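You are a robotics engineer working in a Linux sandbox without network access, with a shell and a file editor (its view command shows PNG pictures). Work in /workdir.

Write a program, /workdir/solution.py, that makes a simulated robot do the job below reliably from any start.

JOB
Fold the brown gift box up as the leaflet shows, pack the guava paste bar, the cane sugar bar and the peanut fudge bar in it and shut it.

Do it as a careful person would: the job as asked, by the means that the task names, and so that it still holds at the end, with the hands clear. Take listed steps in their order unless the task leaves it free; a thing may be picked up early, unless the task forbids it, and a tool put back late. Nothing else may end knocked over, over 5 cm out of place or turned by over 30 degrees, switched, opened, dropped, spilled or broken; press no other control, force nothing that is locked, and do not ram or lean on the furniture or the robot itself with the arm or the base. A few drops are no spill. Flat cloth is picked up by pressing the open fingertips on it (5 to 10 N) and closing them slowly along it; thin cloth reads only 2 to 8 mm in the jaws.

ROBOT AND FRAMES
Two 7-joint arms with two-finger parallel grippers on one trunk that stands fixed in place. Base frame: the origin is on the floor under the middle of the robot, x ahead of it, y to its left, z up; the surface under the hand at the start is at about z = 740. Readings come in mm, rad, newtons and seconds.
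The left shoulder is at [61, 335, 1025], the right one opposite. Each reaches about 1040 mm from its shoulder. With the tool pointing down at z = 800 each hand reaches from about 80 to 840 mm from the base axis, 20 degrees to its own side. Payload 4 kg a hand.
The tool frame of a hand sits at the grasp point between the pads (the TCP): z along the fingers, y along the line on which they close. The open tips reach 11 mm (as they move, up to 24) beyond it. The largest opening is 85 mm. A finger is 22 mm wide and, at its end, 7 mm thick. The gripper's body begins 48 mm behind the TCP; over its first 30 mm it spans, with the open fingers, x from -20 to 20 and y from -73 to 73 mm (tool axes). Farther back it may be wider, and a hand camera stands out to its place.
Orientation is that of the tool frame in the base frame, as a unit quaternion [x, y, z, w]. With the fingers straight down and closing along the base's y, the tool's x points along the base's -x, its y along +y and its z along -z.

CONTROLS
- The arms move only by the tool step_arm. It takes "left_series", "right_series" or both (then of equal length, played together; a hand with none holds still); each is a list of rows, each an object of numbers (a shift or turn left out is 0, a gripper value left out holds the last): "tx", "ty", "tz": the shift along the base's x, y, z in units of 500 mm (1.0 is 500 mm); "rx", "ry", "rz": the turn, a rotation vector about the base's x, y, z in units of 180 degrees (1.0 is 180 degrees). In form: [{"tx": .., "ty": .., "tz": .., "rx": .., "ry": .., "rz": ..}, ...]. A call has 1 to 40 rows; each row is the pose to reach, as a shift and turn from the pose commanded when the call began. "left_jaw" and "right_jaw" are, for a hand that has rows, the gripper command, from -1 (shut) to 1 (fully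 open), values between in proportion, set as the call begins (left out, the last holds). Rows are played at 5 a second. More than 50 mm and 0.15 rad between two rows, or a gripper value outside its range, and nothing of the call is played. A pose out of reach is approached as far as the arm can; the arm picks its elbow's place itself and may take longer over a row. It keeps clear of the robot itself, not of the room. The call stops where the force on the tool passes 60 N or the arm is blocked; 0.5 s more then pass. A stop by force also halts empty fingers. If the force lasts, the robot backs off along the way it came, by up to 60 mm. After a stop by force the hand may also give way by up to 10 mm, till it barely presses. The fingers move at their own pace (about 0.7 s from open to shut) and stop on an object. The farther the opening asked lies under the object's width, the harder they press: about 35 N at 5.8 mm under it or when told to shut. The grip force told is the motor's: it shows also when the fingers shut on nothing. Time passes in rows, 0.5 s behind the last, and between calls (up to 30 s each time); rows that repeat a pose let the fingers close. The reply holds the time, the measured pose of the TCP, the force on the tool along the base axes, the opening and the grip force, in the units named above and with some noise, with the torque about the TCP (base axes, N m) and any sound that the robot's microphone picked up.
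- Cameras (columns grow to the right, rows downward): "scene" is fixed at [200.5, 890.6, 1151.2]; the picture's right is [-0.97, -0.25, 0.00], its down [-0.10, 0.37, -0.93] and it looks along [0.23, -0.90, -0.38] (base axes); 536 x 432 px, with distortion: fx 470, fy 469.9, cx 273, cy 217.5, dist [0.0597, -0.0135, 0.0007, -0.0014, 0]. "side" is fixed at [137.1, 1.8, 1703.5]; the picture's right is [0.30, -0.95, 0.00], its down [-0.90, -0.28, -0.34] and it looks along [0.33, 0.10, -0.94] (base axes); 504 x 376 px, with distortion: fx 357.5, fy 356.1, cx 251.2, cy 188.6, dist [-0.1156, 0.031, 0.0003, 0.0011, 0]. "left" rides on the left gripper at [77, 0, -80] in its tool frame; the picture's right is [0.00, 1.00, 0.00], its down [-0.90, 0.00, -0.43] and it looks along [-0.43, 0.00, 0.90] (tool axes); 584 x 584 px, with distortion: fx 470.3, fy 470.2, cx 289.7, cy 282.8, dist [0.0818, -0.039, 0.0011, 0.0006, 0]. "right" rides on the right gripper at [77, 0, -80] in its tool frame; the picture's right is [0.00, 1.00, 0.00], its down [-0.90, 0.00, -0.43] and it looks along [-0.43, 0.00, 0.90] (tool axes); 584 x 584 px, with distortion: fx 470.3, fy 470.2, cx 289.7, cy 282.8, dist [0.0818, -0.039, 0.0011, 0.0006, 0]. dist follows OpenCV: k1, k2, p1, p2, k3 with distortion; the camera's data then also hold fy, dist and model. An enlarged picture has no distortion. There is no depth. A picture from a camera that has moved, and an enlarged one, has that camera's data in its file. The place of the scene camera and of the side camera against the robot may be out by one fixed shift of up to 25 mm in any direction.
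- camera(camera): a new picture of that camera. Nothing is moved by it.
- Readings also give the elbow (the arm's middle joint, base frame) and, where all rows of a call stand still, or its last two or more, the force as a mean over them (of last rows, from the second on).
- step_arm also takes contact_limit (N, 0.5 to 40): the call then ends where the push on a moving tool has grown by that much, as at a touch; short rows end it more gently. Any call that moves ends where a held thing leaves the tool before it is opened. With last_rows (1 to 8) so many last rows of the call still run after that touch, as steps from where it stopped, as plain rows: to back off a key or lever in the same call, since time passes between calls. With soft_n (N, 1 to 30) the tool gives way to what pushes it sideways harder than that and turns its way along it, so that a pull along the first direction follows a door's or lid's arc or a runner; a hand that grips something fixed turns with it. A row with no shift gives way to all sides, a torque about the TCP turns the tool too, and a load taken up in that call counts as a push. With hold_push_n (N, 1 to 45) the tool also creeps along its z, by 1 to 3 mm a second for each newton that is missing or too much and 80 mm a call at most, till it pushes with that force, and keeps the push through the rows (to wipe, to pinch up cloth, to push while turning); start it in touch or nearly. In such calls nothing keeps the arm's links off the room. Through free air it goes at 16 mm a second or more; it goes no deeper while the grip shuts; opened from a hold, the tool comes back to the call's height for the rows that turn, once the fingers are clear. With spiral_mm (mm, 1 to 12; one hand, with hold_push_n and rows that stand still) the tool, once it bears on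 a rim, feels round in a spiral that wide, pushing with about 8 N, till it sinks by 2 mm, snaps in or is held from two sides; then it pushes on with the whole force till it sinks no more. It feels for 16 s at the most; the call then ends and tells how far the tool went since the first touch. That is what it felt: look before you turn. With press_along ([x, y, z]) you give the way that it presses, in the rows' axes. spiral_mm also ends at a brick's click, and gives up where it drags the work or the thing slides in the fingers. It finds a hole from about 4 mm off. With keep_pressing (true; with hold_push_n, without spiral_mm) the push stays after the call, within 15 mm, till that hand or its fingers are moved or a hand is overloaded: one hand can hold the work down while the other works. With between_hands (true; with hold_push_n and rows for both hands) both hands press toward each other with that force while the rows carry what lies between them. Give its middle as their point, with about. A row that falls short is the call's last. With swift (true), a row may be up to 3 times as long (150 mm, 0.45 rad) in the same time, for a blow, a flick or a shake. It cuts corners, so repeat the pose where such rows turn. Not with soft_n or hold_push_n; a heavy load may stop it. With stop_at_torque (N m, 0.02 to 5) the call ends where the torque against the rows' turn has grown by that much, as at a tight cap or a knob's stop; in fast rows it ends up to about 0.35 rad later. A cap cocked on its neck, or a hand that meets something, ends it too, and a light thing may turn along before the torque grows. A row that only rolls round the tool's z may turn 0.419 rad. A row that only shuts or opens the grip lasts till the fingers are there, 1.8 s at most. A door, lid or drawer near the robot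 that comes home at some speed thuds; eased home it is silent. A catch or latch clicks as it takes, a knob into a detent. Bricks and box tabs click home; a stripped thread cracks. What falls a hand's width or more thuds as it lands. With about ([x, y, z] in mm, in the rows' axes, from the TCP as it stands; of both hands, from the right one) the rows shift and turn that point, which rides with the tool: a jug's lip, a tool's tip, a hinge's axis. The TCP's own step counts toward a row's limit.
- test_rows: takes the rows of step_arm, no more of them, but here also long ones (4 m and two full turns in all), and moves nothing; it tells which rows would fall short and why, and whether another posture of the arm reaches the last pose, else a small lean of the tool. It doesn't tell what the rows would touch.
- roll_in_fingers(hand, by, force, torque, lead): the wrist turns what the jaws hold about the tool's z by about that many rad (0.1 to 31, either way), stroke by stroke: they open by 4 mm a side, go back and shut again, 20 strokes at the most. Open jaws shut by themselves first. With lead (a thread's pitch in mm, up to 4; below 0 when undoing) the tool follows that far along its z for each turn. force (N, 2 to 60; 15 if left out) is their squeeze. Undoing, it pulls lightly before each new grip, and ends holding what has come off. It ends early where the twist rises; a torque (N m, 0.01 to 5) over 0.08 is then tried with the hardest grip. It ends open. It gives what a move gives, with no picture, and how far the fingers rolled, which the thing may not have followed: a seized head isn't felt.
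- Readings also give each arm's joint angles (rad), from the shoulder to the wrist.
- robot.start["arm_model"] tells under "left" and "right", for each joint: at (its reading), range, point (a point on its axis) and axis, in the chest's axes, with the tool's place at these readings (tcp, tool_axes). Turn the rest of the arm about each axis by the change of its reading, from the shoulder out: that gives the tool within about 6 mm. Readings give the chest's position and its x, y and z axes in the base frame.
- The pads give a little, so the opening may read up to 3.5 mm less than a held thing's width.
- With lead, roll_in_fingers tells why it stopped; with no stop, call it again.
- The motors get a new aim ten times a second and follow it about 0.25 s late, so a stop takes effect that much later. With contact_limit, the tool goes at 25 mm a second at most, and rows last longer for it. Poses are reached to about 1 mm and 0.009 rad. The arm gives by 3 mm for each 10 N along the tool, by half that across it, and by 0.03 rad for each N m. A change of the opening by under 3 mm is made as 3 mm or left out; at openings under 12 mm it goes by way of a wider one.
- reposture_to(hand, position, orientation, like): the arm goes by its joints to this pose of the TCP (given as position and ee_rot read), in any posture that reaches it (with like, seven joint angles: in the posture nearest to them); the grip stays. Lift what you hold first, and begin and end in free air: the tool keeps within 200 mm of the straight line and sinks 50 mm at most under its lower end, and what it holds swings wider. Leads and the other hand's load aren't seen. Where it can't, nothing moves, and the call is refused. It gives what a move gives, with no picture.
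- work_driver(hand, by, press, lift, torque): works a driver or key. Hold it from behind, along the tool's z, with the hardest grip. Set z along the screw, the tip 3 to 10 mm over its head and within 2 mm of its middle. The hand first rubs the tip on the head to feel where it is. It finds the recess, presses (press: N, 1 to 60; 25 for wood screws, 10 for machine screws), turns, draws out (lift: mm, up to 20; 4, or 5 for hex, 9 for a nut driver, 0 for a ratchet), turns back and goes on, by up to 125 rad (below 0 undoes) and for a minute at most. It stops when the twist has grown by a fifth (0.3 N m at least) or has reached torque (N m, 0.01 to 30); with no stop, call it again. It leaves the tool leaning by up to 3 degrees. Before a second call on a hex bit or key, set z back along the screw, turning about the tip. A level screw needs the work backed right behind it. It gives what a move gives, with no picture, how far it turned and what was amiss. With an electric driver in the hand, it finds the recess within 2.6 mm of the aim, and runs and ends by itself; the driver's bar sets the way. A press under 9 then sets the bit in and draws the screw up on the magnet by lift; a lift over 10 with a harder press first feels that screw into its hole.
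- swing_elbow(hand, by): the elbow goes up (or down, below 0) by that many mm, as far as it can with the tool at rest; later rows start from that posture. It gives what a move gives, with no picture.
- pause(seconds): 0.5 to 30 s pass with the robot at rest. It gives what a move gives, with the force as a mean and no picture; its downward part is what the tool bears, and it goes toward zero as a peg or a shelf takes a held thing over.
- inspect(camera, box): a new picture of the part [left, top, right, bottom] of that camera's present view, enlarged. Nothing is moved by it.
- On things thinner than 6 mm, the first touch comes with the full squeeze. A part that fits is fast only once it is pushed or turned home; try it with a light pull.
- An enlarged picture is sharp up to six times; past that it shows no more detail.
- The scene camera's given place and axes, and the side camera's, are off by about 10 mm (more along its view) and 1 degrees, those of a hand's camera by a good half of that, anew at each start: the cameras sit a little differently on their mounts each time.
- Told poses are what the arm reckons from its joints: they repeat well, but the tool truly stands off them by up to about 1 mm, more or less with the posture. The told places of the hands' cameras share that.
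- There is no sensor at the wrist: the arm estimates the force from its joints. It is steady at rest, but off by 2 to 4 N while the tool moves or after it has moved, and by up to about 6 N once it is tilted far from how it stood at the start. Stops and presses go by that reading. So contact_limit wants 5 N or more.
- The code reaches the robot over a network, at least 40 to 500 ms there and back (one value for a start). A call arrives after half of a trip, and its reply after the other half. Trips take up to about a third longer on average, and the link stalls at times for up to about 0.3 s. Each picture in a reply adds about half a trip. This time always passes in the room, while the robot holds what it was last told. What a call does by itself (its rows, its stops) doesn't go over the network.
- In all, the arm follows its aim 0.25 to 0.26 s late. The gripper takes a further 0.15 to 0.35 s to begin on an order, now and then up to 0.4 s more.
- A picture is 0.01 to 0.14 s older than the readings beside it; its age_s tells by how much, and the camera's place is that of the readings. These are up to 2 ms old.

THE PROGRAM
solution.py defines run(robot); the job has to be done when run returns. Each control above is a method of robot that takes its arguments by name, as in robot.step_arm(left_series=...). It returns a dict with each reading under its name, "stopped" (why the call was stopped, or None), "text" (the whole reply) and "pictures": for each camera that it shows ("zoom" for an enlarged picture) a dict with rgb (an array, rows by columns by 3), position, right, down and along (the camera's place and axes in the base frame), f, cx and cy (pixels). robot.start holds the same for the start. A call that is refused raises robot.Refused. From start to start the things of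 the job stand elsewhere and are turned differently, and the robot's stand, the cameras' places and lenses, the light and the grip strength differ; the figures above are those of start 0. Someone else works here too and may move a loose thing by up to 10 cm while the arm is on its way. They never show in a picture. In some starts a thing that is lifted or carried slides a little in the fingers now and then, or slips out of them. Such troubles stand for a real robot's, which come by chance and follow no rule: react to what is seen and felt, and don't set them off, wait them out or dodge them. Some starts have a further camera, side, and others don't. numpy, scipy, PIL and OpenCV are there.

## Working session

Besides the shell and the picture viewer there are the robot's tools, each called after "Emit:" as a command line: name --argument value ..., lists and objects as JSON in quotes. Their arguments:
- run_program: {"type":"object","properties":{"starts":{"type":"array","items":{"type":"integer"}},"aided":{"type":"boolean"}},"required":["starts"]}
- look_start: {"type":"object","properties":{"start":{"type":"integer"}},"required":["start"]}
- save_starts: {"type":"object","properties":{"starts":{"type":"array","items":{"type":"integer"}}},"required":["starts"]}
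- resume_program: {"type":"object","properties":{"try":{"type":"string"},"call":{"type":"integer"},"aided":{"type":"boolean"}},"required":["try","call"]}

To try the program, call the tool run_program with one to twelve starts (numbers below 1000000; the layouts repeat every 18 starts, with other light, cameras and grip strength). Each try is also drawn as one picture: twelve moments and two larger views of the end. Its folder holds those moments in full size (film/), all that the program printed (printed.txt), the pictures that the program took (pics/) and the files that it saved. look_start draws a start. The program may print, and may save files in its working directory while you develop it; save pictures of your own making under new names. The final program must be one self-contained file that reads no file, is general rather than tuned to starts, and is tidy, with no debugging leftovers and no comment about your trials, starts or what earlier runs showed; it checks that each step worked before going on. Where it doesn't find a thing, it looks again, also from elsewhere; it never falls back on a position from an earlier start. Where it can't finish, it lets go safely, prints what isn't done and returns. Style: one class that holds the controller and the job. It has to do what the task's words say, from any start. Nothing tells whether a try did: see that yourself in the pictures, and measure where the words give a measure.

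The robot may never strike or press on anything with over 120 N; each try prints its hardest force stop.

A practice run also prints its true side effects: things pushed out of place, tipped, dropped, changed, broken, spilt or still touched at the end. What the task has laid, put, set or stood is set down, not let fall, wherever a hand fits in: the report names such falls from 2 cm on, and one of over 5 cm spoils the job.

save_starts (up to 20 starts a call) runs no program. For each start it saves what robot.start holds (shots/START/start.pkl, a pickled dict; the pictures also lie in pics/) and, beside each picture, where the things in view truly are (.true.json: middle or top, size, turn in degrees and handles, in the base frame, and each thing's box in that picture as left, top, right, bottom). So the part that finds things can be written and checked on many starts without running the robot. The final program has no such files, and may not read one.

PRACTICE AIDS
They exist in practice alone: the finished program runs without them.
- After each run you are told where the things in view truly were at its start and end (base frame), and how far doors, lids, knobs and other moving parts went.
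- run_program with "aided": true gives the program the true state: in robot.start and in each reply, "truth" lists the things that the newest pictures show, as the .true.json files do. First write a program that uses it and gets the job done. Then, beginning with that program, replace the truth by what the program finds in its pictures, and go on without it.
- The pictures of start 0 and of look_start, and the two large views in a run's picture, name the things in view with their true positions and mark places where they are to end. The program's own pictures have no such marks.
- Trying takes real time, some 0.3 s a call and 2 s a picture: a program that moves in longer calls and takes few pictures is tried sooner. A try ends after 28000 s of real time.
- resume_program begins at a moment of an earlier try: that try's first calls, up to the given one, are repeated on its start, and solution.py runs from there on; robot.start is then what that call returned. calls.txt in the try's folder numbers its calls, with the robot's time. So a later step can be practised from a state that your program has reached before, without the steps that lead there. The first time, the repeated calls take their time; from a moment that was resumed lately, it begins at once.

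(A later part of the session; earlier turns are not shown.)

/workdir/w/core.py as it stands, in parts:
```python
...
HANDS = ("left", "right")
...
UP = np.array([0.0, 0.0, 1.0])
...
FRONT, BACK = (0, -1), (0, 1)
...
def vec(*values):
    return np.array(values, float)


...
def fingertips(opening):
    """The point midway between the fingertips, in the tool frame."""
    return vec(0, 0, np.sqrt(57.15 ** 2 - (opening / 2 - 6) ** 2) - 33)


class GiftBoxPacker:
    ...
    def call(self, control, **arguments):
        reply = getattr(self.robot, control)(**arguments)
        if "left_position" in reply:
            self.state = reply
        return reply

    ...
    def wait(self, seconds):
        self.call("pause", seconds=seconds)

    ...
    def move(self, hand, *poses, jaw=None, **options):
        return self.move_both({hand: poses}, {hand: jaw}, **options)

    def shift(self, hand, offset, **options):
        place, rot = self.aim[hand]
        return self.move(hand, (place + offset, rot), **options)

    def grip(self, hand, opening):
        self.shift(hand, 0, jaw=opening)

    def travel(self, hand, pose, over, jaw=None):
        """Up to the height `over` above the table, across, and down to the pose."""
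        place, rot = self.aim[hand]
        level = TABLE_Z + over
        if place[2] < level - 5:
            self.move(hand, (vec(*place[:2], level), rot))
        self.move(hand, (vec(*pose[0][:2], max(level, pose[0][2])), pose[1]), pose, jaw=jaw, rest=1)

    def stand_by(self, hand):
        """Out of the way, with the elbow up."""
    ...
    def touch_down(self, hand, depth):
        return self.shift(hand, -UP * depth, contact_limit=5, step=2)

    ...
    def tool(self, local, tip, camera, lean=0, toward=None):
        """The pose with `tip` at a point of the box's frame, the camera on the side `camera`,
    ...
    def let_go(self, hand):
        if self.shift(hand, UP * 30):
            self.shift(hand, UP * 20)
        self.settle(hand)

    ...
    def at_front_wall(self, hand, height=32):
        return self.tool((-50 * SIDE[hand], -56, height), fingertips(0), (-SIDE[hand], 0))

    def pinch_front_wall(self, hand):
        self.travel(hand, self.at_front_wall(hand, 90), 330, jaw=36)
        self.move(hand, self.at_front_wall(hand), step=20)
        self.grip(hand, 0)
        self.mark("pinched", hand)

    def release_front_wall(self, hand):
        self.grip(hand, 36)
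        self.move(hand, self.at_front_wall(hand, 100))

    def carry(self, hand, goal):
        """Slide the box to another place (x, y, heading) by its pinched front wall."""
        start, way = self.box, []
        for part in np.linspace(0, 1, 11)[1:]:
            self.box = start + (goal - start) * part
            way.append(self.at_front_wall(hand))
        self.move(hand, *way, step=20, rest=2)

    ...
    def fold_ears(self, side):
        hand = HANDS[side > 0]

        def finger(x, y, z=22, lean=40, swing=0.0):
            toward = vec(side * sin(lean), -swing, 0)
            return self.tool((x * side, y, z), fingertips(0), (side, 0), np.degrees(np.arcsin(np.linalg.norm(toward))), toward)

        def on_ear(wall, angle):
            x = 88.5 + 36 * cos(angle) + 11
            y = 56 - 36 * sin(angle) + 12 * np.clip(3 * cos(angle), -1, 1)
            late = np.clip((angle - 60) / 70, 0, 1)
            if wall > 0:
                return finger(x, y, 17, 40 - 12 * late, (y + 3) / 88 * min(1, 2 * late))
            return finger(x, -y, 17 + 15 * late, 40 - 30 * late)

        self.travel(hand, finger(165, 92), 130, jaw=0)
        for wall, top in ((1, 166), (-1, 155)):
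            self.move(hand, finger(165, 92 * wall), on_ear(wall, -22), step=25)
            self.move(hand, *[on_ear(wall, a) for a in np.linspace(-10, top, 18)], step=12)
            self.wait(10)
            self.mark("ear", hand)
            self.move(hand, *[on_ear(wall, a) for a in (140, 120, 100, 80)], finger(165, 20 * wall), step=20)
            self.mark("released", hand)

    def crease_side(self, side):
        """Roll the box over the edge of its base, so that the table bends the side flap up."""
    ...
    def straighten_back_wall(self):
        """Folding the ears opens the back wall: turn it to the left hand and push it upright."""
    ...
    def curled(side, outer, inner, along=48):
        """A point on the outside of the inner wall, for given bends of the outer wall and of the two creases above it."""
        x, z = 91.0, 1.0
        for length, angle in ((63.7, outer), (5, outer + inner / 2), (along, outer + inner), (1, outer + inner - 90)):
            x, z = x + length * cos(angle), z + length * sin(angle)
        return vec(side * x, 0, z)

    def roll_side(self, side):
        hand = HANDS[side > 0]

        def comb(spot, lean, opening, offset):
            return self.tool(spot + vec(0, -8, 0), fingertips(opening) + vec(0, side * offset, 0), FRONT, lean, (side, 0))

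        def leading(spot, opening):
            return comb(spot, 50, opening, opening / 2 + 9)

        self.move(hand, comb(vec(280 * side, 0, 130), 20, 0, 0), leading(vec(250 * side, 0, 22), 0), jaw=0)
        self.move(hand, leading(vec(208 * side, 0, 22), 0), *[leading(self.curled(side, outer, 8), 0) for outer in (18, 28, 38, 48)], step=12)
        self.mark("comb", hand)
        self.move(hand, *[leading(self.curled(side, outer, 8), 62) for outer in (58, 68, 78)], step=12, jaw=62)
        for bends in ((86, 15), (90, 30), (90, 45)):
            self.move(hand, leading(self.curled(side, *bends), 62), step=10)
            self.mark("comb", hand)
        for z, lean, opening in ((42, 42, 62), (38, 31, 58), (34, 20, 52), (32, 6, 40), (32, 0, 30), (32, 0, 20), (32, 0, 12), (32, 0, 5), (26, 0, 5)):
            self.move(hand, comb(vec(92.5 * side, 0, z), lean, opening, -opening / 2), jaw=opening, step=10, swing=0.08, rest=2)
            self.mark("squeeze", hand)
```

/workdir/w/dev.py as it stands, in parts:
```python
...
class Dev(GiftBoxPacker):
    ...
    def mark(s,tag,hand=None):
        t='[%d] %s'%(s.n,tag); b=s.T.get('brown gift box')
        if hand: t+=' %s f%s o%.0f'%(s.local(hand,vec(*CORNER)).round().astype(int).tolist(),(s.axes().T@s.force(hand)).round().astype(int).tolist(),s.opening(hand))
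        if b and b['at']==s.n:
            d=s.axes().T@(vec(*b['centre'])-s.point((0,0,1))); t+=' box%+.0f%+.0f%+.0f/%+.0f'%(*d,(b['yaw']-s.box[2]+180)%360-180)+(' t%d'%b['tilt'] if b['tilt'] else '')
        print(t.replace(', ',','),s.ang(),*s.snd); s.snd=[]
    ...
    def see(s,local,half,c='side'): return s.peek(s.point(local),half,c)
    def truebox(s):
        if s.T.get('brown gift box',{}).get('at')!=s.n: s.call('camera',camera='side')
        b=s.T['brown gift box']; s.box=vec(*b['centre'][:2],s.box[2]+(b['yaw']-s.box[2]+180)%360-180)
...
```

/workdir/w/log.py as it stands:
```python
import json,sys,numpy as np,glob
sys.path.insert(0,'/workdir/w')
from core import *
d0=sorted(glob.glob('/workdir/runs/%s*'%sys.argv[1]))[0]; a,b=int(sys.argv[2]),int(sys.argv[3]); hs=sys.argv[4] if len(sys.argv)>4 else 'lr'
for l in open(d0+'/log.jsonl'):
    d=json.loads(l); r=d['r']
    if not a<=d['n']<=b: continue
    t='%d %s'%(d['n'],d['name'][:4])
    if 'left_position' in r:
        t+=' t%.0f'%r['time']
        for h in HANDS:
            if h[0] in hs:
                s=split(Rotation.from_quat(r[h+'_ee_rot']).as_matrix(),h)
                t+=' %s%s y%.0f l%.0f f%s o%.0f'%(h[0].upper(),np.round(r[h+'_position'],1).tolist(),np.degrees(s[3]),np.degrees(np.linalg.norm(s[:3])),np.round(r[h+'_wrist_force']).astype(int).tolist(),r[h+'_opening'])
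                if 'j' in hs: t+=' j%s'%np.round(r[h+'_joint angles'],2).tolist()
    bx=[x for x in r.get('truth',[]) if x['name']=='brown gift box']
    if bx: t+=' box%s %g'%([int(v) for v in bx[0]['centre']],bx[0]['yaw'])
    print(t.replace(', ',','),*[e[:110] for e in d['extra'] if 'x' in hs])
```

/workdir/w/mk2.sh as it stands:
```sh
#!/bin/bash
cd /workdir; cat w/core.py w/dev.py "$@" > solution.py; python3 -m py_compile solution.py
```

Emit:
resume_program --try "029_start12" --call 131 --aided true

```text
start 12: the program ran to its end; ended at 522 s after 82 calls; force stops 0; side effects: none; picture: runs/030_start12/film.png
truly, at the start (base frame, mm): brown gift box middle [348.0, 34.0, 741.0], turned -86.0 degrees; guava paste bar middle [618.0, 421.0, 748.0], turned 15.0 degrees; brown gift box inside top [352.0, 35.0, 742.0], turned -86.0 degrees; cane sugar bar middle [454.0, 324.0, 748.0], turned 163.0 degrees; peanut fudge bar middle [565.0, -152.0, 748.0], turned 93.0 degrees; brown gift box right back ear middle [443.0, -72.0, 741.0], turned to 0.0 degrees (shut 90.0, open 0.0); brown gift box back wall middle [436.0, 41.0, 741.0], turned to -0.0 degrees (shut 90.0, open 0.0); brown gift box right lid wing middle [532.0, -58.0, 741.0], turned to 0.0 degrees (shut 90.0, open 0.0); brown gift box lid middle [523.0, 48.0, 741.0], turned to -0.0 degrees (shut 90.0, open 0.0); brown gift box right outer wall middle [358.0, -88.0, 741.0], turned to -0.0 degrees (shut 90.0, open 0.0); brown gift box right wall top middle [360.0, -123.0, 741.0], turned to 0.0 degrees (shut 90.0, open 0.0); brown gift box right inner wall middle [363.0, -156.0, 741.0], turned to 0.0 degrees (shut 90.0, open 0.0); brown gift box tuck flap middle [606.0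, 54.0, 741.0], turned to -0.0 degrees (shut 90.0, open 0.0); brown gift box left back ear middle [426.0, 154.0, 741.0], turned to 0.0 degrees (shut 90.0, open 0.0); brown gift box left lid wing middle [515.0, 154.0, 741.0], turned to 0.0 degrees (shut 90.0, open 0.0); brown gift box right front ear middle [271.0, -85.0, 741.0], turned to -0.0 degrees (shut 90.0, open 0.0)
truly, at the end (base frame, mm): brown gift box middle [432.0, 7.0, 741.0], turned -87.0 degrees; guava paste bar middle [618.0, 421.0, 748.0], turned 15.0 degrees; brown gift box inside top [436.0, 7.0, 742.0], turned -87.0 degrees; cane sugar bar middle [541.0, 489.0, 748.0], turned 90.0 degrees; peanut fudge bar middle [620.0, -470.0, 748.0], turned -90.0 degrees; brown gift box left lid wing middle [494.0, 117.0, 860.0], turned to 0.1 degrees (shut 90.0, open 0.0); brown gift box right lid wing middle [506.0, -96.0, 860.0], turned to 0.1 degrees (shut 90.0, open 0.0); brown gift box right wall top middle [440.0, -124.0, 793.0], turned to 38.2 degrees (shut 90.0, open 0.0); brown gift box right inner wall middle [438.0, -96.0, 808.0], turned to 67.3 degrees (shut 90.0, open 0.0); brown gift box left wall top middle [427.0, 95.0, 805.0], turned to 79.2 degrees (shut 90.0, open 0.0); brown gift box tuck flap middle [510.0, 11.0, 942.0], turned to -2.5 degrees (shut 90.0, open 0.0); brown gift box right outer wall middle [438.0, -104.0, 766.0], turned to 51.0 degrees (shut 90.0, open 0.0); brown gift box left outer wall middle [427.0, 97.0, 773.0], turned to 89.6 degrees (shut 90.0, open 0.0); brown gift box left back ear middle [461.0, 97.0, 774.0], turned to 89.5 degrees (shut 90.0, open 0.0); brown gift box left inner wall middle [427.0, 92.0, 774.0], turned to 100.0 degrees (shut 90.0, open 0.0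); brown gift box left front ear middle [394.0, 93.0, 773.0], turned to 89.5 degrees (shut 90.0, open 0.0)
truly, parts that move: brown gift box right back ear turns from 90 (shut) to 0 (open) degrees: 0 at the start, -0.7 to 143.1 on the way, 85.2 at the end; brown gift box back wall turns from 90 (shut) to 0 (open) degrees: -0 at the start, -0 to 91.8 on the way, 84.2 at the end; brown gift box right lid wing turns from 90 (shut) to 0 (open) degrees: 0 at the start, 0 to 0.1 on the way, 0.1 at the end; brown gift box lid turns from 90 (shut) to 0 (open) degrees: -0 at the start, -0 to 0.6 on the way, 0.1 at the end; brown gift box right outer wall turns from 90 (shut) to 0 (open) degrees: -0 at the start, -0 to 90.4 on the way, 51 at the end; brown gift box right wall top turns from 90 (shut) to 0 (open) degrees: 0 at the start, 0 to 71.9 on the way, 38.2 at the end; brown gift box right inner wall turns from 90 (shut) to 0 (open) degrees: 0 at the start, 0 to 112.4 on the way, 67.3 at the end; brown gift box tuck flap turns from 90 (shut) to 0 (open) degrees: -0 at the start, -2.5 to -0 on the way, -2.5 at the end
[8] behind [-25,117,50] f[0,-1,2] o0 box-1-1+1/+0 bw=68 fw=90 lbe=86 lfe=90 rbe=85 rfe=91 tf=-2
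[9] wall [-25,53,50] f[1,2,0] o0 box-1-2+1/+0 bw=92
[10] wall [-260,100,130] f[0,0,1] o0 box-1-1+1/+0 bw=86
[17] rolled [93,-56,64] f[-3,-1,0] o2 box+45-0+81/+0 t60 bw=83 riw=1 row=58 rwt=2
[18] level [38,-55,34] f[-1,-1,2] o2 box+0+1+0/+0 bw=82 rfe=90 row=29
[431.   0. -90.]
[26] pinched [-39,-56,32] f[2,-1,2] o2 box+0+0+0/+0 
[30] rolled [-93,-56,64] f[3,0,-2] o2 box-47+1+80/+0 t60 bw=81 low=58 lwt=1
[31] level [-38,-56,33] f[1,-1,4] o2 box-1+1+0/+0 lfe=89 low=29
[432.   1. -90.]
[36] comb [170,4,85] f[0,-2,-1] o0 box-0-1+0/+0 riw=3 row=49 rwt=4
[38] comb [108,4,83] f[0,0,-1] o62 box-1-1+0/+0 rbe=89 riw=5 row=87 rwt=6
[39] comb [88,3,78] f[1,1,0] o62 box-1-1+0/+0 rbe=90 riw=13 row=90 rwt=14
[40] comb [78,3,70] f[1,-1,1] o62 box-1-1+0/+0 riw=14 rwt=28
[41] squeeze [65,3,60] f[0,-1,2] o62 box-1-1+0/+0 rbe=93 riw=13 rwt=54
[42] squeeze [65,4,50] f[0,1,1] o58 box-1-1+0/+0 rbe=96 riw=15 rwt=72
[43] squeeze [67,3,41] f[-1,-1,1] o52 box-1-1+0/+0 riw=36
[44] squeeze [72,3,33] f[-1,0,0] o38 box-0-1+0/+0 rbe=93 riw=62 rwt=71
[45] squeeze [77,4,32] f[-2,-1,0] o30 box-0-1+0/+0 rbe=89 riw=74 row=89
[46] squeeze [83,3,32] f[-2,1,-2] o19 box-0-1+0/+0 riw=91 rwt=69
[47] squeeze [86,3,33] f[-3,0,-2] o12 box-0-1+0/+0 riw=102 rwt=68
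[48] squeeze [89,3,32] f[-5,-1,-2] o6 box+1-0+0/+0 bw=82 riw=112 row=90
[49] squeeze [89,4,29] f[-3,-1,4] o6 box+1-0+0/+0 
[51] rolled box+1-0+0/+0 
[59] comb [-170,3,84] f[3,1,-1] o0 box+2-1+0/+0 fw=86 liw=3 low=48 lwt=3
[61] comb [-108,3,82] f[1,1,1] o62 box+2-1+0/+0 lbe=89 liw=5 low=86 lwt=5
[62] comb [-88,3,77] f[0,1,2] o62 box+2-1+0/+0 lbe=90 liw=12 low=90 lwt=14
[63] comb [-77,3,70] f[2,0,1] o62 box+2-1+0/+0 liw=14 lwt=28
[64] squeeze [-66,3,59] f[2,-1,2] o62 box+2-1+0/+0 lfe=90 liw=13 lwt=54
[65] squeeze [-66,3,49] f[1,0,2] o58 box+2-1+0/+0 lwt=73
[66] squeeze [-67,3,40] f[2,1,0] o52 box+2-1+0/+0 liw=22 lwt=86
[67] squeeze [-73,3,33] f[0,0,1] o41 box+1-1+0/+0 liw=41 lwt=91
[68] squeeze [-78,3,32] f[0,0,1] o30 box+1-1+0/+0 liw=54 lwt=92
[69] squeeze [-83,3,32] f[0,0,2] o20 box+1-1+0/+0 liw=67 low=89
[70] squeeze [-85,2,32] f[2,0,2] o14 box-0-2+0/+0 liw=76
[71] squeeze [-88,3,32] f[4,1,2] o10 box-1-2+0/+0 liw=95 lwt=78
[72] squeeze [-88,3,32] f[2,-1,13] o9 box-1-2+0/+0 liw=99 lwt=76
[73] open box+2-1+0/+0 liw=100 lwt=79
[77] open box+12-1+0/+0 bw=84 riw=89 row=88 rwt=53
[82] free box-6+0+0/+3 rbe=85? riw=67 row=51 rwt=38
```

```bash
cd /workdir; cat runs/028_start12/printed.txt | cut -c1-150; grep -n "def run" -A14 runs/028_start12/solution.py | cut -c1-260
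```

```text
[10] ear [53,33,37] f[-1,0,-1] o0 box+0+0+0/+0 bw=67 fw=90 rbe=137
[11] released [156,20,29] f[-3,-1,0] o0 box+0+0+0/+0 bw=67 fw=90 rbe=65
[14] ear [52,-34,34] f[0,1,0] o0 box+0+0+0/+0 bw=67 fw=90 rbe=65 rfe=165
[15] released [157,-20,29] f[-3,-1,0] o0 box+0+0+0/+0 bw=67 fw=90 rbe=65 rfe=98
[23] pinched [39,-56,32] f[-2,0,0] o2 box+1-0+0/+0 bw=67 fw=90 rbe=65 rfe=98
[29] ear [-53,33,37] f[3,0,0] o0 box+1-0+0/+0 bw=67 fw=90 lbe=137 rbe=65 rfe=98
[30] released [-156,20,29] f[2,0,-1] o0 box+1-0+0/+0 fw=90 lbe=65 rbe=65 rfe=98
[33] ear [-51,-34,33] f[1,1,-1] o0 box+1-0+0/+0 bw=67 fw=90 lbe=65 lfe=163 rbe=65 rfe=98
[34] released [-156,-21,28] f[2,0,-1] o0 box+1-0+0/+0 bw=67 fw=90 lbe=65 lfe=97 rbe=65 rfe=98
[40] rolled [92,-56,64] f[-3,0,0] o2 box+45-0+80/+0 t60 bw=68 fw=90 lbe=66 lfe=97 rbe=75 rfe=97 row=58
[41] level [39,-55,34] f[0,-1,3] o2 box+2+1+0/+0 bw=69 fw=90 lbe=66 lfe=97 rbe=75 rfe=97 row=29
[482.  -2. -90.]
[49] pinched [-38,-56,31] f[1,0,2] o2 box-1+0+0/+0 bw=69 fw=90 lbe=66 lfe=97 rbe=75 rfe=97
[53] rolled [-93,-56,64] f[3,0,0] o2 box-47+0+78/+0 t59 bw=69 fw=89 lbe=76 lfe=96 low=59 rbe=75 rfe=97
[54] level [-39,-55,32] f[0,0,3] o2 box-2+1+0/+0 bw=70 fw=90 lbe=76 lfe=96 low=30 rbe=75 rfe=97
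[483.   0. -90.]
[59] wall [108,64,138] f[-1,3,1] o0 box-0-1+1/+0 t1 bw=86 fw=91 lbe=76 lfe=96 low=24 lid=5 rbe=75 rfe=97 rlw=6
[65] comb [170,7,85] f[0,0,-2] o0 box-1+0+0/+0 fw=90 lbe=76 lfe=96 low=24 rbe=79 rfe=97 riw=3 row=49 rwt=4
[67] comb [108,7,83] f[-1,0,0] o62 box-1+0+0/+0 fw=90 lbe=76 lfe=96 low=24 rbe=88 rfe=97 riw=5 row=86 rwt=6
[68] comb [88,7,79] f[0,0,1] o62 box-1+0+0/+0 fw=90 lbe=76 lfe=96 low=24 rbe=91 rfe=97 riw=12 row=90 rwt=14
[69] comb [77,7,70] f[1,-1,1] o62 box-1+0+0/+0 fw=90 lbe=76 lfe=96 low=24 rbe=92 rfe=97 riw=14 row=90 rwt=28
[70] squeeze [65,7,60] f[0,-2,0] o62 box-1+0+0/+0 bw=78 fw=90 lbe=76 lfe=96 low=24 rbe=94 rfe=97 riw=13 row=90 rwt=53
[71] squeeze [65,7,50] f[0,-1,1] o58 box-1+0+0/+0 bw=78 fw=90 lbe=76 lfe=96 low=24 rbe=98 rfe=97 riw=18 row=90 rwt=69
[72] squeeze [67,7,41] f[-1,0,0] o52 box-1+0+0/+0 bw=78 fw=90 lbe=76 lfe=96 low=24 rbe=96 rfe=97 riw=47 row=90 rwt=61
[73] squeeze [72,7,32] f[-1,1,1] o41 box+0+0+0/+0 bw=79 fw=90 lbe=76 lfe=96 low=24 rbe=91 rfe=97 riw=77 row=89 rwt=56
[74] squeeze [77,7,31] f[-1,-1,0] o30 box+0+0+0/+0 bw=79 fw=90 lbe=76 lfe=96 low=24 rbe=89 rfe=95 riw=93 row=89 rwt=54
[75] squeeze [82,7,31] f[-3,0,-1] o20 box-0-1+0/+0 bw=79 fw=90 lbe=76 lfe=96 low=24 rbe=89 rfe=92 riw=107 row=89 rwt=51
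[76] squeeze [85,7,31] f[-5,1,0] o14 box-0-1+0/+0 bw=80 fw=90 lbe=76 lfe=96 low=24 rbe=89 rfe=90 riw=116 row=90 rwt=51
[77] squeeze [89,7,31] f[-4,1,-2] o7 box+2-1+0/+0 bw=80 fw=90 lbe=76 lfe=96 low=24 rbe=90 rfe=90 riw=122 row=90 rwt=56
[79] rolled box+2-1+0/+0 bw=80 fw=90 lbe=76 lfe=96 low=24 rbe=90 rfe=90 riw=122 row=90 rwt=56
[85] free box-0-1+0/+0 bw=80 fw=90 lbe=76 lfe=96 low=24 rfe=90 riw=67
432:def run(robot):
433-    s=Dev(robot)
434-    try:
435-        s.box=vec(480,0,-90); s.truebox(); s.see((140,0,30),70)
436-        s.move('left',s.at_front_wall('left',90),s.at_front_wall('left'),step=20); s.grip('left',0); s.truebox(); s.see((140,0,30),70)
437-        s.fold_ears(1); s.release_front_wall('left'); s.stand_by('left'); s.pinch_front_wall('right'); s.see((-140,0,30),70)
438-        s.fold_ears(-1); s.stand_by('left'); s.see((140,0,30),70); s.crease_side(1); s.release_front_wall('right'); s.stand_by('right'); s.truebox(); print(s.box)
439-        s.pinch_front_wall('left'); s.see((-140,0,30),70); s.crease_side(-1); s.truebox(); print(s.box); s.see((130,0,30),30)
440-        s.travel('right',s.tool((240,20,150),fingertips(0),(1,0),40),200,jaw=0); s.straighten_back_wall(1); s.see((130,0,30),30)
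441-        s.roll_side(1); s.see((90,0,30),100); s.mark('rolled')
442-        s.grip('right',42); s.shift('right',UP*80); s.stand_by('right'); s.see((90,0,30),100); s.mark('free')
443-    except Trouble as e: print('TROUBLE',s.n,e)
```

```bash
cd /workdir; cat > w/f5.py <<'E'
def run(robot):
    s=Dev(robot)
    try:
        s.box=vec(430,0,-90); s.truebox(); s.see((-88,0,40),70); s.mark('start')
        s.travel('left',s.tool((-88.5,-8,80),fingertips(0),FRONT),300,jaw=0)
        s.touch_down('left',25); s.mark('touch','left'); print(s.state['text'][-300:])
        for k in range(4):
            s.shift('left',-UP*2,rest=2); s.mark('press','left')
        print(s.state['text'][-300:])
        s.shift('left',UP*40,rest=2); s.mark('up','left'); s.wait(10); s.mark('wait')
        s.move('left',s.tool((-20,-10,70),fingertips(0),(1,-1),20,(1,0)),rest=2)
        s.call('camera',camera='left')
        s.stand_by('left')
    except Trouble as e: print('TROUBLE',s.n,e)
E
sed -i "s/^        s.move('left',s.tool((-20,-10,70).*$//" w/f5.py
w/mk2.sh w/f5.py; tail -3 runs/030_start12/calls.txt
```

```text
211 521.6 s reposture_to
212 521.6 s camera
213 521.7 s inspect
```

Emit:
resume_program --try "030_start12" --call 213 --aided true

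```text
start 12: the program ran to its end; ended at 562 s after 13 calls; force stops 0; side effects: none; picture: runs/031_start12/film.png
truly, at the start (base frame, mm): brown gift box middle [348.0, 34.0, 741.0], turned -86.0 degrees; guava paste bar middle [618.0, 421.0, 748.0], turned 15.0 degrees; brown gift box inside top [352.0, 35.0, 742.0], turned -86.0 degrees; cane sugar bar middle [454.0, 324.0, 748.0], turned 163.0 degrees; peanut fudge bar middle [565.0, -152.0, 748.0], turned 93.0 degrees; brown gift box right back ear middle [443.0, -72.0, 741.0], turned to 0.0 degrees (shut 90.0, open 0.0); brown gift box back wall middle [436.0, 41.0, 741.0], turned to -0.0 degrees (shut 90.0, open 0.0); brown gift box right lid wing middle [532.0, -58.0, 741.0], turned to 0.0 degrees (shut 90.0, open 0.0); brown gift box lid middle [523.0, 48.0, 741.0], turned to -0.0 degrees (shut 90.0, open 0.0); brown gift box right outer wall middle [358.0, -88.0, 741.0], turned to -0.0 degrees (shut 90.0, open 0.0); brown gift box right wall top middle [360.0, -123.0, 741.0], turned to 0.0 degrees (shut 90.0, open 0.0); brown gift box right inner wall middle [363.0, -156.0, 741.0], turned to 0.0 degrees (shut 90.0, open 0.0); brown gift box tuck flap middle [606.0, 54.0, 741.0], turned to -0.0 degrees (shut 90.0, open 0.0); brown gift box left back ear middle [426.0, 154.0, 741.0], turned to 0.0 degrees (shut 90.0, open 0.0); brown gift box left lid wing middle [515.0, 154.0, 741.0], turned to 0.0 degrees (shut 90.0, open 0.0); brown gift box right front ear middle [271.0, -85.0, 741.0], turned to -0.0 degrees (shut 90.0, open 0.0)
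truly, at the end (base frame, mm): brown gift box middle [432.0, 7.0, 741.0], turned -87.0 degrees; guava paste bar middle [618.0, 421.0, 748.0], turned 15.0 degrees; brown gift box inside top [436.0, 7.0, 742.0], turned -87.0 degrees; cane sugar bar middle [541.0, 489.0, 748.0], turned 90.0 degrees; peanut fudge bar middle [620.0, -470.0, 748.0], turned -90.0 degrees; brown gift box left lid wing middle [488.0, 117.0, 861.0], turned to 0.1 degrees (shut 90.0, open 0.0); brown gift box right lid wing middle [500.0, -96.0, 861.0], turned to 0.1 degrees (shut 90.0, open 0.0); brown gift box right wall top middle [440.0, -124.0, 793.0], turned to 38.2 degrees (shut 90.0, open 0.0); brown gift box right inner wall middle [438.0, -96.0, 808.0], turned to 67.3 degrees (shut 90.0, open 0.0); brown gift box left wall top middle [427.0, 95.0, 805.0], turned to 88.8 degrees (shut 90.0, open 0.0); brown gift box tuck flap middle [499.0, 10.0, 943.0], turned to -2.5 degrees (shut 90.0, open 0.0); brown gift box right outer wall middle [438.0, -104.0, 766.0], turned to 51.0 degrees (shut 90.0, open 0.0); brown gift box left outer wall middle [427.0, 97.0, 773.0], turned to 89.6 degrees (shut 90.0, open 0.0); brown gift box left back ear middle [460.0, 97.0, 773.0], turned to 89.5 degrees (shut 90.0, open 0.0); brown gift box left inner wall middle [427.0, 92.0, 774.0], turned to 90.9 degrees (shut 90.0, open 0.0); brown gift box left front ear middle [394.0, 93.0, 773.0], turned to 89.5 degrees (shut 90.0, open 0.0)
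truly, parts that move: brown gift box right back ear turns from 90 (shut) to 0 (open) degrees: 0 at the start, 0 to 95.7 on the way, 85.2 at the end; brown gift box back wall turns from 90 (shut) to 0 (open) degrees: -0 at the start, -0 to 91.8 on the way, 87.1 at the end; brown gift box right lid wing turns from 90 (shut) to 0 (open) degrees: 0 at the start, 0 to 0.1 on the way, 0.1 at the end; brown gift box lid turns from 90 (shut) to 0 (open) degrees: -0 at the start, -0 to 0.3 on the way, 0.1 at the end; brown gift box right outer wall turns from 90 (shut) to 0 (open) degrees: -0 at the start, -0 to 90.4 on the way, 51 at the end; brown gift box right wall top turns from 90 (shut) to 0 (open) degrees: 0 at the start, 0 to 38.2 on the way, 38.2 at the end; brown gift box right inner wall turns from 90 (shut) to 0 (open) degrees: 0 at the start, 0 to 112.4 on the way, 67.3 at the end; brown gift box tuck flap turns from 90 (shut) to 0 (open) degrees: -0 at the start, -2.5 to -0 on the way, -2.5 at the end
[2] start box+0+0+0/+0 lbe=90 lfe=90 liw=100 low=90 lwt=79 rfe=89 riw=67 row=51 rwt=38? tf=-2
[4] touch [-88,3,66] f[1,0,2] o0 box+0+0+0/+0 bw=87 fw=87 liw=91 lwt=88 heard: click, click
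: [1.571, -6.283]
chest position: [-0.1, -0.1, 1024.9]
chest axes: [[1.0, 0.0, 0.0], [0.0, 1.0, 0.0], [0.0, 0.0, 1.0]]
heard: click, click
stopped in row 10 (left hand): the force on the tool changed by as much as was asked; the commanded pose now lies on the row's line, as far along as the tool got
[5] press [-88,3,66] f[1,0,5] o0 box+0+0+0/+0 
[6] press [-87,3,66] f[1,-1,10] o0 box+0+0+0/+0 
[7] press [-87,3,66] f[0,-1,14] o0 box+0+0+0/+0 
[8] press [-87,3,66] f[-1,-2,19] o0 box+0+0+0/+0 
_gripper_force: 0.0
right_joint angles: [-0.14, 0.161, -0.007, 1.639, 0.005, 1.342, -1.436]
right_elbow: [125.8, -344.8, 1440.1]
left joints allow a turn about the tool's z of: [1.571, -6.283]
chest position: [-0.4, -0.1, 1024.9]
chest axes: [[1.0, 0.0, 0.0003], [0.0, 1.0, 0.0], [-0.0003, 0.0, 1.0]]
[9] up [-89,3,98] f[1,0,1] o0 box+0+0+0/+0 
[10] wait box+0+0+0/+0
```

```bash
cd /workdir
python3 - <<'E'
s=open('w/core.py').read()
s=s.replace("(32, 0, 12), (32, 0, 5), (26, 0, 5)):","(32, 0, 12), (32, 0, 5)):")
s=s.replace("""            self.mark("squeeze", hand)
""","""            self.mark("squeeze", hand)
        self.grip(hand, 24)
        self.move(hand, comb(vec(88.5 * side, 0, 80), 0, 0, 0))
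        self.grip(hand, 0)
        self.mark("open", hand)
        self.touch_down(hand, 22)
        self.shift(hand, -UP * 3, rest=2)
        self.mark("pressed", hand)
        self.let_go(hand)
""")
s=s.replace("for wall, top in ((1, 166), (-1, 155)):","for wall, top in ((1, 175), (-1, 156)):").replace("            self.wait(10)\n            self.mark(\"ear\"","            self.wait(14)\n            self.mark(\"ear\"")
s=s.replace("""        for bends in ((86, 15), (90, 30), (90, 45)):
            self.move(hand, leading(self.curled(side, *bends), 62), step=10)
            self.mark("comb", hand)
""","""        self.move(hand, *[leading(self.curled(side, *bends), 62) for bends in ((86, 15), (90, 30), (90, 45))], step=10)
        self.mark("comb", hand)
""")
open('w/core.py','w').write(s)
E
cat > w/f3.py <<'E'
def run(robot):
    s=Dev(robot)
    try:
        s.box=vec(480,0,-90); s.truebox()
        s.move('left',s.at_front_wall('left',90),s.at_front_wall('left'),step=20); s.grip('left',0); s.carry('left',vec(430,0,-90)); s.truebox(); s.see((140,0,30),70)
        s.fold_ears(1); s.release_front_wall('left'); s.stand_by('left'); s.pinch_front_wall('right'); s.see((-140,0,30),70)
        s.fold_ears(-1); s.straighten_back_wall(); s.see((140,0,30),70); s.crease_side(1); s.release_front_wall('right'); s.stand_by('right'); s.truebox(); print(s.box)
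        s.pinch_front_wall('left'); s.see((-140,0,30),70); s.crease_side(-1); s.truebox(); print(s.box); s.see((130,0,30),30)
        s.roll_side(1); s.release_front_wall('left'); s.stand_by('left'); s.truebox(); s.pinch_front_wall('right')
        s.see((-130,0,30),30); s.roll_side(-1); s.release_front_wall('right')
        for h in HANDS: s.stand_by(h)
        s.see((0,0,30),130); s.mark('free')
    except Trouble as e: print('TROUBLE',s.n,e)
E
w/mk2.sh w/f3.py
```

```text
(no output)
```

Emit:
resume_program --try "025_start12" --call 97 --aided true

```text
start 12: the program ran to its end; ended at 558 s after 118 calls; force stops 0; side effects: none; picture: runs/032_start12/film.png
truly, at the start (base frame, mm): brown gift box middle [348.0, 34.0, 741.0], turned -86.0 degrees; guava paste bar middle [618.0, 421.0, 748.0], turned 15.0 degrees; brown gift box inside top [352.0, 35.0, 742.0], turned -86.0 degrees; cane sugar bar middle [454.0, 324.0, 748.0], turned 163.0 degrees; peanut fudge bar middle [565.0, -152.0, 748.0], turned 93.0 degrees; brown gift box right back ear middle [443.0, -72.0, 741.0], turned to 0.0 degrees (shut 90.0, open 0.0); brown gift box back wall middle [436.0, 41.0, 741.0], turned to -0.0 degrees (shut 90.0, open 0.0); brown gift box right lid wing middle [532.0, -58.0, 741.0], turned to 0.0 degrees (shut 90.0, open 0.0); brown gift box lid middle [523.0, 48.0, 741.0], turned to -0.0 degrees (shut 90.0, open 0.0); brown gift box right outer wall middle [358.0, -88.0, 741.0], turned to -0.0 degrees (shut 90.0, open 0.0); brown gift box right wall top middle [360.0, -123.0, 741.0], turned to 0.0 degrees (shut 90.0, open 0.0); brown gift box right inner wall middle [363.0, -156.0, 741.0], turned to 0.0 degrees (shut 90.0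, open 0.0); brown gift box tuck flap middle [606.0, 54.0, 741.0], turned to -0.0 degrees (shut 90.0, open 0.0); brown gift box left back ear middle [426.0, 154.0, 741.0], turned to 0.0 degrees (shut 90.0, open 0.0); brown gift box left lid wing middle [515.0, 154.0, 741.0], turned to 0.0 degrees (shut 90.0, open 0.0); brown gift box right front ear middle [271.0, -85.0, 741.0], turned to -0.0 degrees (shut 90.0, open 0.0)
truly, at the end (base frame, mm): brown gift box middle [431.0, 1.0, 741.0], turned -90.0 degrees; guava paste bar middle [618.0, 421.0, 748.0], turned 15.0 degrees; brown gift box inside top [435.0, 1.0, 742.0], turned -90.0 degrees; cane sugar bar middle [541.0, 489.0, 748.0], turned 90.0 degrees; peanut fudge bar middle [620.0, -470.0, 748.0], turned -90.0 degrees; brown gift box left lid wing middle [502.0, 107.0, 860.0], turned to 0.1 degrees (shut 90.0, open 0.0); brown gift box right lid wing middle [502.0, -106.0, 860.0], turned to 0.1 degrees (shut 90.0, open 0.0); brown gift box left wall top middle [431.0, 133.0, 792.0], turned to 45.6 degrees (shut 90.0, open 0.0); brown gift box right wall top middle [431.0, -132.0, 792.0], turned to 37.8 degrees (shut 90.0, open 0.0); brown gift box right inner wall middle [431.0, -106.0, 812.0], turned to 59.6 degrees (shut 90.0, open 0.0); brown gift box left inner wall middle [431.0, 106.0, 810.0], turned to 55.1 degrees (shut 90.0, open 0.0); brown gift box left outer wall middle [431.0, 113.0, 765.0], turned to 49.2 degrees (shut 90.0, open 0.0); brown gift box right outer wall middle [431.0, -111.0, 765.0], turned to 49.0 degrees (shut 90.0, open 0.0); brown gift box tuck flap middle [513.0, 1.0, 942.0], turned to -2.5 degrees (shut 90.0, open 0.0); brown gift box left back ear middle [466.0, 90.0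, 774.0], turned to 89.5 degrees (shut 90.0, open 0.0); brown gift box right back ear middle [466.0, -88.0, 774.0], turned to 88.3 degrees (shut 90.0, open 0.0)
truly, parts that move: brown gift box right back ear turns from 90 (shut) to 0 (open) degrees: 0 at the start, -0.7 to 150.7 on the way, 88.3 at the end; brown gift box back wall turns from 90 (shut) to 0 (open) degrees: -0 at the start, -0 to 91.8 on the way, 83 at the end; brown gift box right lid wing turns from 90 (shut) to 0 (open) degrees: 0 at the start, 0 to 0.1 on the way, 0.1 at the end; brown gift box lid turns from 90 (shut) to 0 (open) degrees: -0 at the start, -0 to 0.6 on the way, 0 at the end; brown gift box right outer wall turns from 90 (shut) to 0 (open) degrees: -0 at the start, -0 to 90.4 on the way, 49 at the end; brown gift box right wall top turns from 90 (shut) to 0 (open) degrees: 0 at the start, 0 to 73.4 on the way, 37.8 at the end; brown gift box right inner wall turns from 90 (shut) to 0 (open) degrees: 0 at the start, 0 to 114.2 on the way, 59.6 at the end; brown gift box tuck flap turns from 90 (shut) to 0 (open) degrees: -0 at the start, -2.5 to -0 on the way, -2.5 at the end
eased [-157,20,29] f[3,1,0] o0 box+0+0+0/+0 lbe=91
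[32] ear [-56,-30,34] f[1,2,1] o0 box-0-1+0/+0 lfe=152
[33] released [-157,-20,29] f[3,0,0] o0 box+0+0+0/+0 lfe=91
[37] behind [-25,119,51] f[1,-3,0] o0 box+0+0+0/+0 
[38] wall [-26,53,51] f[-2,2,2] o0 box+0-1+0/+0 bw=92
[39] wall [-259,100,130] f[1,0,1] o0 box+0+0+0/+0 bw=86
[46] rolled [93,-56,65] f[-2,0,0] o2 box+45-0+82/+0 t60 bw=83 rbe=88 rfe=91 riw=1 row=58 rwt=2
[47] level [39,-56,34] f[-1,0,2] o2 box+1-0+0/+0 bw=82 row=29
[431.   0. -90.]
[55] pinched [-39,-56,32] f[2,1,0] o2 box+0+0+0/+0 
[59] rolled [-92,-56,64] f[4,1,0] o2 box-46+1+80/+0 t60 bw=80 lbe=90 lfe=90 liw=1 low=59 lwt=1
[60] level [-38,-56,33] f[2,-1,5] o2 box-1+1+0/+0 low=29
[432.   1. -90.]
[65] comb [169,3,85] f[0,0,-2] o0 box-0-1+0/+0 riw=3 row=49 rwt=4
[67] comb [77,3,70] f[-1,0,2] o62 box-0-1+0/+0 rbe=91 riw=14 row=90 rwt=29
[68] squeeze [65,3,59] f[-1,-1,1] o62 box-1-1+0/+0 rbe=93 riw=13 rwt=54
[69] squeeze [65,3,49] f[0,1,1] o58 box-1-1+0/+0 rbe=97 rwt=73
[70] squeeze [67,3,41] f[0,0,1] o53 box-1-1+0/+0 rbe=96 riw=37 rwt=71
[71] squeeze [72,4,33] f[-2,0,0] o40 box-0-1+0/+0 rbe=92 riw=63 row=89 rwt=69
[72] squeeze [77,3,32] f[0,0,-1] o29 box-0-1+0/+0 rbe=91 riw=79 rwt=67
[73] squeeze [82,3,32] f[-2,0,0] o20 box-0-1+0/+0 rbe=90 riw=92 rwt=65
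[74] squeeze [87,4,32] f[-1,1,-1] o11 box-0-1+0/+0 rfe=90 riw=106
[75] squeeze [89,4,32] f[-4,-1,-1] o6 box+1-1+0/+0 riw=114
[78] open [88,3,81] f[-2,-1,-2] o0 box-0-1+0/+0 bw=82? rbe=88 riw=63 row=51 rwt=39
[80] pressed [88,3,68] f[-1,-2,6] o0 box-0-1+0/+0 riw=72 row=49 rwt=44
[89] pinched [39,-56,31] f[-2,1,-1] o2 box+0+0+0/+0 riw=60 rwt=38
[94] comb [-171,2,86] f[3,1,-1] o0 box+0+0+0/+0 liw=3 low=49 lwt=3
[96] comb [-79,3,70] f[2,1,0] o62 box+0+0+0/+0 liw=14 low=90 lwt=27
[97] squeeze [-67,2,59] f[3,2,2] o62 box+0+1+0/+0 lbe=91 liw=16 lwt=51
[98] squeeze [-66,3,50] f[2,0,3] o58 box+0+0+0/+0 lbe=94 lwt=70
[99] squeeze [-68,2,41] f[1,0,3] o53 box+0+0+0/+0 lbe=92 liw=29 low=89 lwt=79
[100] squeeze [-74,2,33] f[2,-1,2] o40 box+0+0+0/+0 lbe=90 liw=52
[101] squeeze [-78,2,32] f[2,0,0] o30 box+0+0+0/+0 liw=65 lwt=80
[102] squeeze [-83,2,32] f[3,0,0] o20 box+0+0+0/+0 liw=78
[103] squeeze [-87,2,32] f[2,0,-1] o13 box+0+0+0/+0 liw=91
[104] squeeze [-90,2,33] f[3,0,1] o6 box-1+0+0/+0 liw=107 lwt=73
[107] open [-89,2,81] f[0,0,0] o0 box+0+0+0/+0 lbe=88 liw=56 low=50 lwt=46
[109] pressed [-89,2,67] f[0,0,6] o0 box+0+0+0/+0 lbe=90 liw=65 low=49 lwt=51
[118] free box+0+0+0/+0 bw=83? fw=86? liw=55 lwt=46
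```

```bash
cd /workdir
python3 - <<'E'
s=open('w/core.py').read()
a=s.index("        for z, lean, opening in ((42, 42, 62)"); b=s.index("        self.grip(hand, 24)")
s=s[:a]+'''        for z, lean, opening, rest in ((42, 42, 62, 1), (46, 42, 40, 1), (49, 42, 22, 35), (44, 42, 44, 1), (34, 20, 50, 1), (32, 6, 40, 1), (32, 0, 28, 1), (32, 0, 14, 2), (32, 0, 6, 3)):
            self.move(hand, comb(vec(92.5 * side, 0, z), lean, opening, -opening / 2), jaw=opening, step=10, swing=0.08, rest=rest)
            self.mark("squeeze", hand)
'''+s[b:]
open('w/core.py','w').write(s)
E
cat > w/f4.py <<'E'
def run(robot):
    s=Dev(robot)
    try:
        s.box=vec(430,0,-90); s.truebox(); s.see((110,30,40),45)
        s.roll_side(1); s.release_front_wall('left'); s.stand_by('left'); s.truebox(); s.pinch_front_wall('right')
        s.see((-110,30,40),45); s.roll_side(-1); s.release_front_wall('right')
        for h in HANDS: s.stand_by(h)
        s.see((0,0,30),130); s.mark('free')
    except Trouble as e: print('TROUBLE',s.n,e)
E
w/mk2.sh w/f4.py; python3 w/log.py 032 59 64
```

```text
59 paus t443 L[374.7,118.4,806.8] y270 l60 f[1,-4,0] o2 R[430.0,-379.9,1059.4] y-270 l0 f[-1,2,-3] o36 box[432,46,821] -90
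60 step t446 L[374.7,49.0,796.6] y270 l0 f[-1,-2,5] o2 R[429.9,-380.0,1059.4] y-270 l0 f[0,0,-2] o36 box[432,1,741] -90
61 came box[431,1,741] -90
62 insp box[431,1,741] -90
63 step t456 L[374.4,49.2,796.5] y270 l0 f[-1,-2,6] o2 R[424.4,-275.5,801.1] y-0 l43 f[0,1,0] o0 box[431,1,741] -90
64 step t456 L[374.4,49.2,796.5] y270 l0 f[-1,-2,6] o2 R[424.5,-272.5,771.0] y0 l50 f[1,1,-1] o0 box[431,1,741] -90
```

Emit:
resume_program --try "032_start12" --call 157 --aided true

```text
start 12: the program ran to its end; ended at 573 s after 60 calls; force stops 0; side effects: none; picture: runs/033_start12/film.png
truly, at the start (base frame, mm): brown gift box middle [348.0, 34.0, 741.0], turned -86.0 degrees; guava paste bar middle [618.0, 421.0, 748.0], turned 15.0 degrees; brown gift box inside top [352.0, 35.0, 742.0], turned -86.0 degrees; cane sugar bar middle [454.0, 324.0, 748.0], turned 163.0 degrees; peanut fudge bar middle [565.0, -152.0, 748.0], turned 93.0 degrees; brown gift box right back ear middle [443.0, -72.0, 741.0], turned to 0.0 degrees (shut 90.0, open 0.0); brown gift box back wall middle [436.0, 41.0, 741.0], turned to -0.0 degrees (shut 90.0, open 0.0); brown gift box right lid wing middle [532.0, -58.0, 741.0], turned to 0.0 degrees (shut 90.0, open 0.0); brown gift box lid middle [523.0, 48.0, 741.0], turned to -0.0 degrees (shut 90.0, open 0.0); brown gift box right outer wall middle [358.0, -88.0, 741.0], turned to -0.0 degrees (shut 90.0, open 0.0); brown gift box right wall top middle [360.0, -123.0, 741.0], turned to 0.0 degrees (shut 90.0, open 0.0); brown gift box right inner wall middle [363.0, -156.0, 741.0], turned to 0.0 degrees (shut 90.0, open 0.0); brown gift box tuck flap middle [606.0, 54.0, 741.0], turned to -0.0 degrees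 (shut 90.0, open 0.0); brown gift box left back ear middle [426.0, 154.0, 741.0], turned to 0.0 degrees (shut 90.0, open 0.0); brown gift box left lid wing middle [515.0, 154.0, 741.0], turned to 0.0 degrees (shut 90.0, open 0.0); brown gift box right front ear middle [271.0, -85.0, 741.0], turned to -0.0 degrees (shut 90.0, open 0.0)
truly, at the end (base frame, mm): brown gift box middle [431.0, 0.0, 741.0], turned -90.0 degrees; guava paste bar middle [618.0, 421.0, 748.0], turned 15.0 degrees; brown gift box inside top [435.0, 0.0, 742.0], turned -90.0 degrees; cane sugar bar middle [541.0, 489.0, 748.0], turned 90.0 degrees; peanut fudge bar middle [620.0, -470.0, 748.0], turned -90.0 degrees; brown gift box right lid wing middle [498.0, -107.0, 860.0], turned to 0.1 degrees (shut 90.0, open 0.0); brown gift box left lid wing middle [499.0, 106.0, 860.0], turned to 0.1 degrees (shut 90.0, open 0.0); brown gift box left wall top middle [431.0, 132.0, 792.0], turned to 53.0 degrees (shut 90.0, open 0.0); brown gift box right wall top middle [430.0, -133.0, 791.0], turned to 41.6 degrees (shut 90.0, open 0.0); brown gift box right inner wall middle [430.0, -107.0, 812.0], turned to 55.1 degrees (shut 90.0, open 0.0); brown gift box left inner wall middle [431.0, 106.0, 812.0], turned to 43.9 degrees (shut 90.0, open 0.0); brown gift box left outer wall middle [431.0, 112.0, 765.0], turned to 49.2 degrees (shut 90.0, open 0.0); brown gift box right outer wall middle [430.0, -112.0, 765.0], turned to 48.3 degrees (shut 90.0, open 0.0); brown gift box tuck flap middle [508.0, 0.0, 943.0], turned to -2.5 degrees (shut 90.0, open 0.0); brown gift box right back ear middle [465.0, -90.0, 774.0], turned to 86.6 degrees (shut 90.0, open 0.0); brown gift box left back ear middle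 [465.0, 89.0, 774.0], turned to 89.4 degrees (shut 90.0, open 0.0)
truly, parts that move: brown gift box right back ear turns from 90 (shut) to 0 (open) degrees: 0 at the start, -0.7 to 150.7 on the way, 86.6 at the end; brown gift box back wall turns from 90 (shut) to 0 (open) degrees: -0 at the start, -0 to 91.8 on the way, 84.4 at the end; brown gift box right lid wing turns from 90 (shut) to 0 (open) degrees: 0 at the start, 0 to 0.1 on the way, 0.1 at the end; brown gift box lid turns from 90 (shut) to 0 (open) degrees: -0 at the start, -0 to 0.6 on the way, 0.1 at the end; brown gift box right outer wall turns from 90 (shut) to 0 (open) degrees: -0 at the start, -0 to 90.4 on the way, 48.3 at the end; brown gift box right wall top turns from 90 (shut) to 0 (open) degrees: 0 at the start, 0 to 75.3 on the way, 41.6 at the end; brown gift box right inner wall turns from 90 (shut) to 0 (open) degrees: 0 at the start, 0 to 107.5 on the way, 55.1 at the end; brown gift box tuck flap turns from 90 (shut) to 0 (open) degrees: -0 at the start, -2.5 to -0 on the way, -2.5 at the end
[5] comb [170,3,85] f[1,-1,-2] o0 box-0-1+0/+0 bw=80? fw=90 lbe=90 lfe=90 liw=1? low=29 lwt=1 rbe=88 rfe=91 riw=3 row=49 rwt=4
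[7] comb [77,3,70] f[1,0,1] o62 box-0-1+0/+0 rbe=91 riw=14 row=90 rwt=29
[8] squeeze [65,3,59] f[0,0,1] o62 box-1-1+0/+0 rbe=93 rwt=54
[9] squeeze [77,3,59] f[-3,0,0] o40 box-1-1+0/+0 rbe=89 riw=12 row=87 rwt=67
[10] squeeze [85,3,57] f[-2,1,4] o24 box-1-1+0/+0 rbe=93 riw=23 rwt=74
[11] squeeze [75,3,58] f[-1,0,0] o45 box-1-1+0/+1 rfe=92 riw=14 row=90 rwt=60
[12] squeeze [68,3,41] f[-1,0,1] o50 box-1-1+0/+0 bw=81 rbe=94 riw=34 rwt=75
[13] squeeze [72,3,33] f[-1,-1,1] o40 box-1-1+0/+0 rbe=93 riw=59 rwt=73
[14] squeeze [78,3,32] f[-1,0,1] o28 box-0-1+0/+0 rbe=90 riw=73 row=89
[15] squeeze [86,4,33] f[0,2,-2] o13 box-0-1+1/+0 rfe=90 riw=96
[16] squeeze [89,3,33] f[-3,0,-1] o6 box+1-1+1/+0 riw=108
[19] open [88,3,81] f[-1,1,-2] o0 box-0-1+0/+0 bw=82? rbe=88 riw=58 row=51 rwt=44
[21] pressed [88,3,68] f[-1,0,5] o0 box-0-1+0/+0 riw=67 row=48 rwt=49
[30] pinched [39,-57,32] f[0,1,-1] o2 box+1-0+0/+0 rbe=87 riw=55 rwt=42 tf=-2?
[35] comb [-170,3,84] f[2,0,1] o0 box+1-0+0/+0 liw=3 low=49 lwt=3
[37] comb [-77,2,70] f[2,1,0] o62 box+1-1+0/+0 liw=13 low=90 lwt=29
[38] squeeze [-66,2,59] f[3,1,0] o62 box+1-0+0/+0 lwt=54
[39] squeeze [-77,2,59] f[3,0,2] o40 box+1-0+0/+0 low=87 lwt=68
[40] squeeze [-85,2,57] f[1,1,2] o23 box+1-0+0/+0 lbe=96 low=86 lwt=83
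[41] squeeze [-75,2,57] f[1,0,2] o44 box+1-0+0/+0 lbe=91 liw=6 low=90 lwt=69
[42] squeeze [-68,3,41] f[0,-1,1] o50 box+1-0+0/+0 liw=22 lwt=86
[43] squeeze [-73,3,33] f[1,1,2] o40 box+1-0+0/+0 lbe=89 liw=40 low=89 lwt=91
[44] squeeze [-78,3,32] f[2,-1,2] o28 box+1-0+0/+0 liw=54 lwt=92
[45] squeeze [-85,2,33] f[3,-1,1] o14 box-0-1+0/+0 liw=74
[46] squeeze [-87,2,32] f[4,0,3] o13 box-1+0+0/+0 liw=81 lwt=88
[49] open [-89,2,80] f[0,0,2] o0 box+1-0+0/+0 lbe=88 liw=46 low=51 lwt=55
[51] pressed [-88,2,66] f[0,-1,8] o0 box+1-0+0/+0 lbe=89 liw=53 low=49 lwt=63
[60] free box+1-0+0/+0 bw=84? fw=86? liw=44 lwt=53
```

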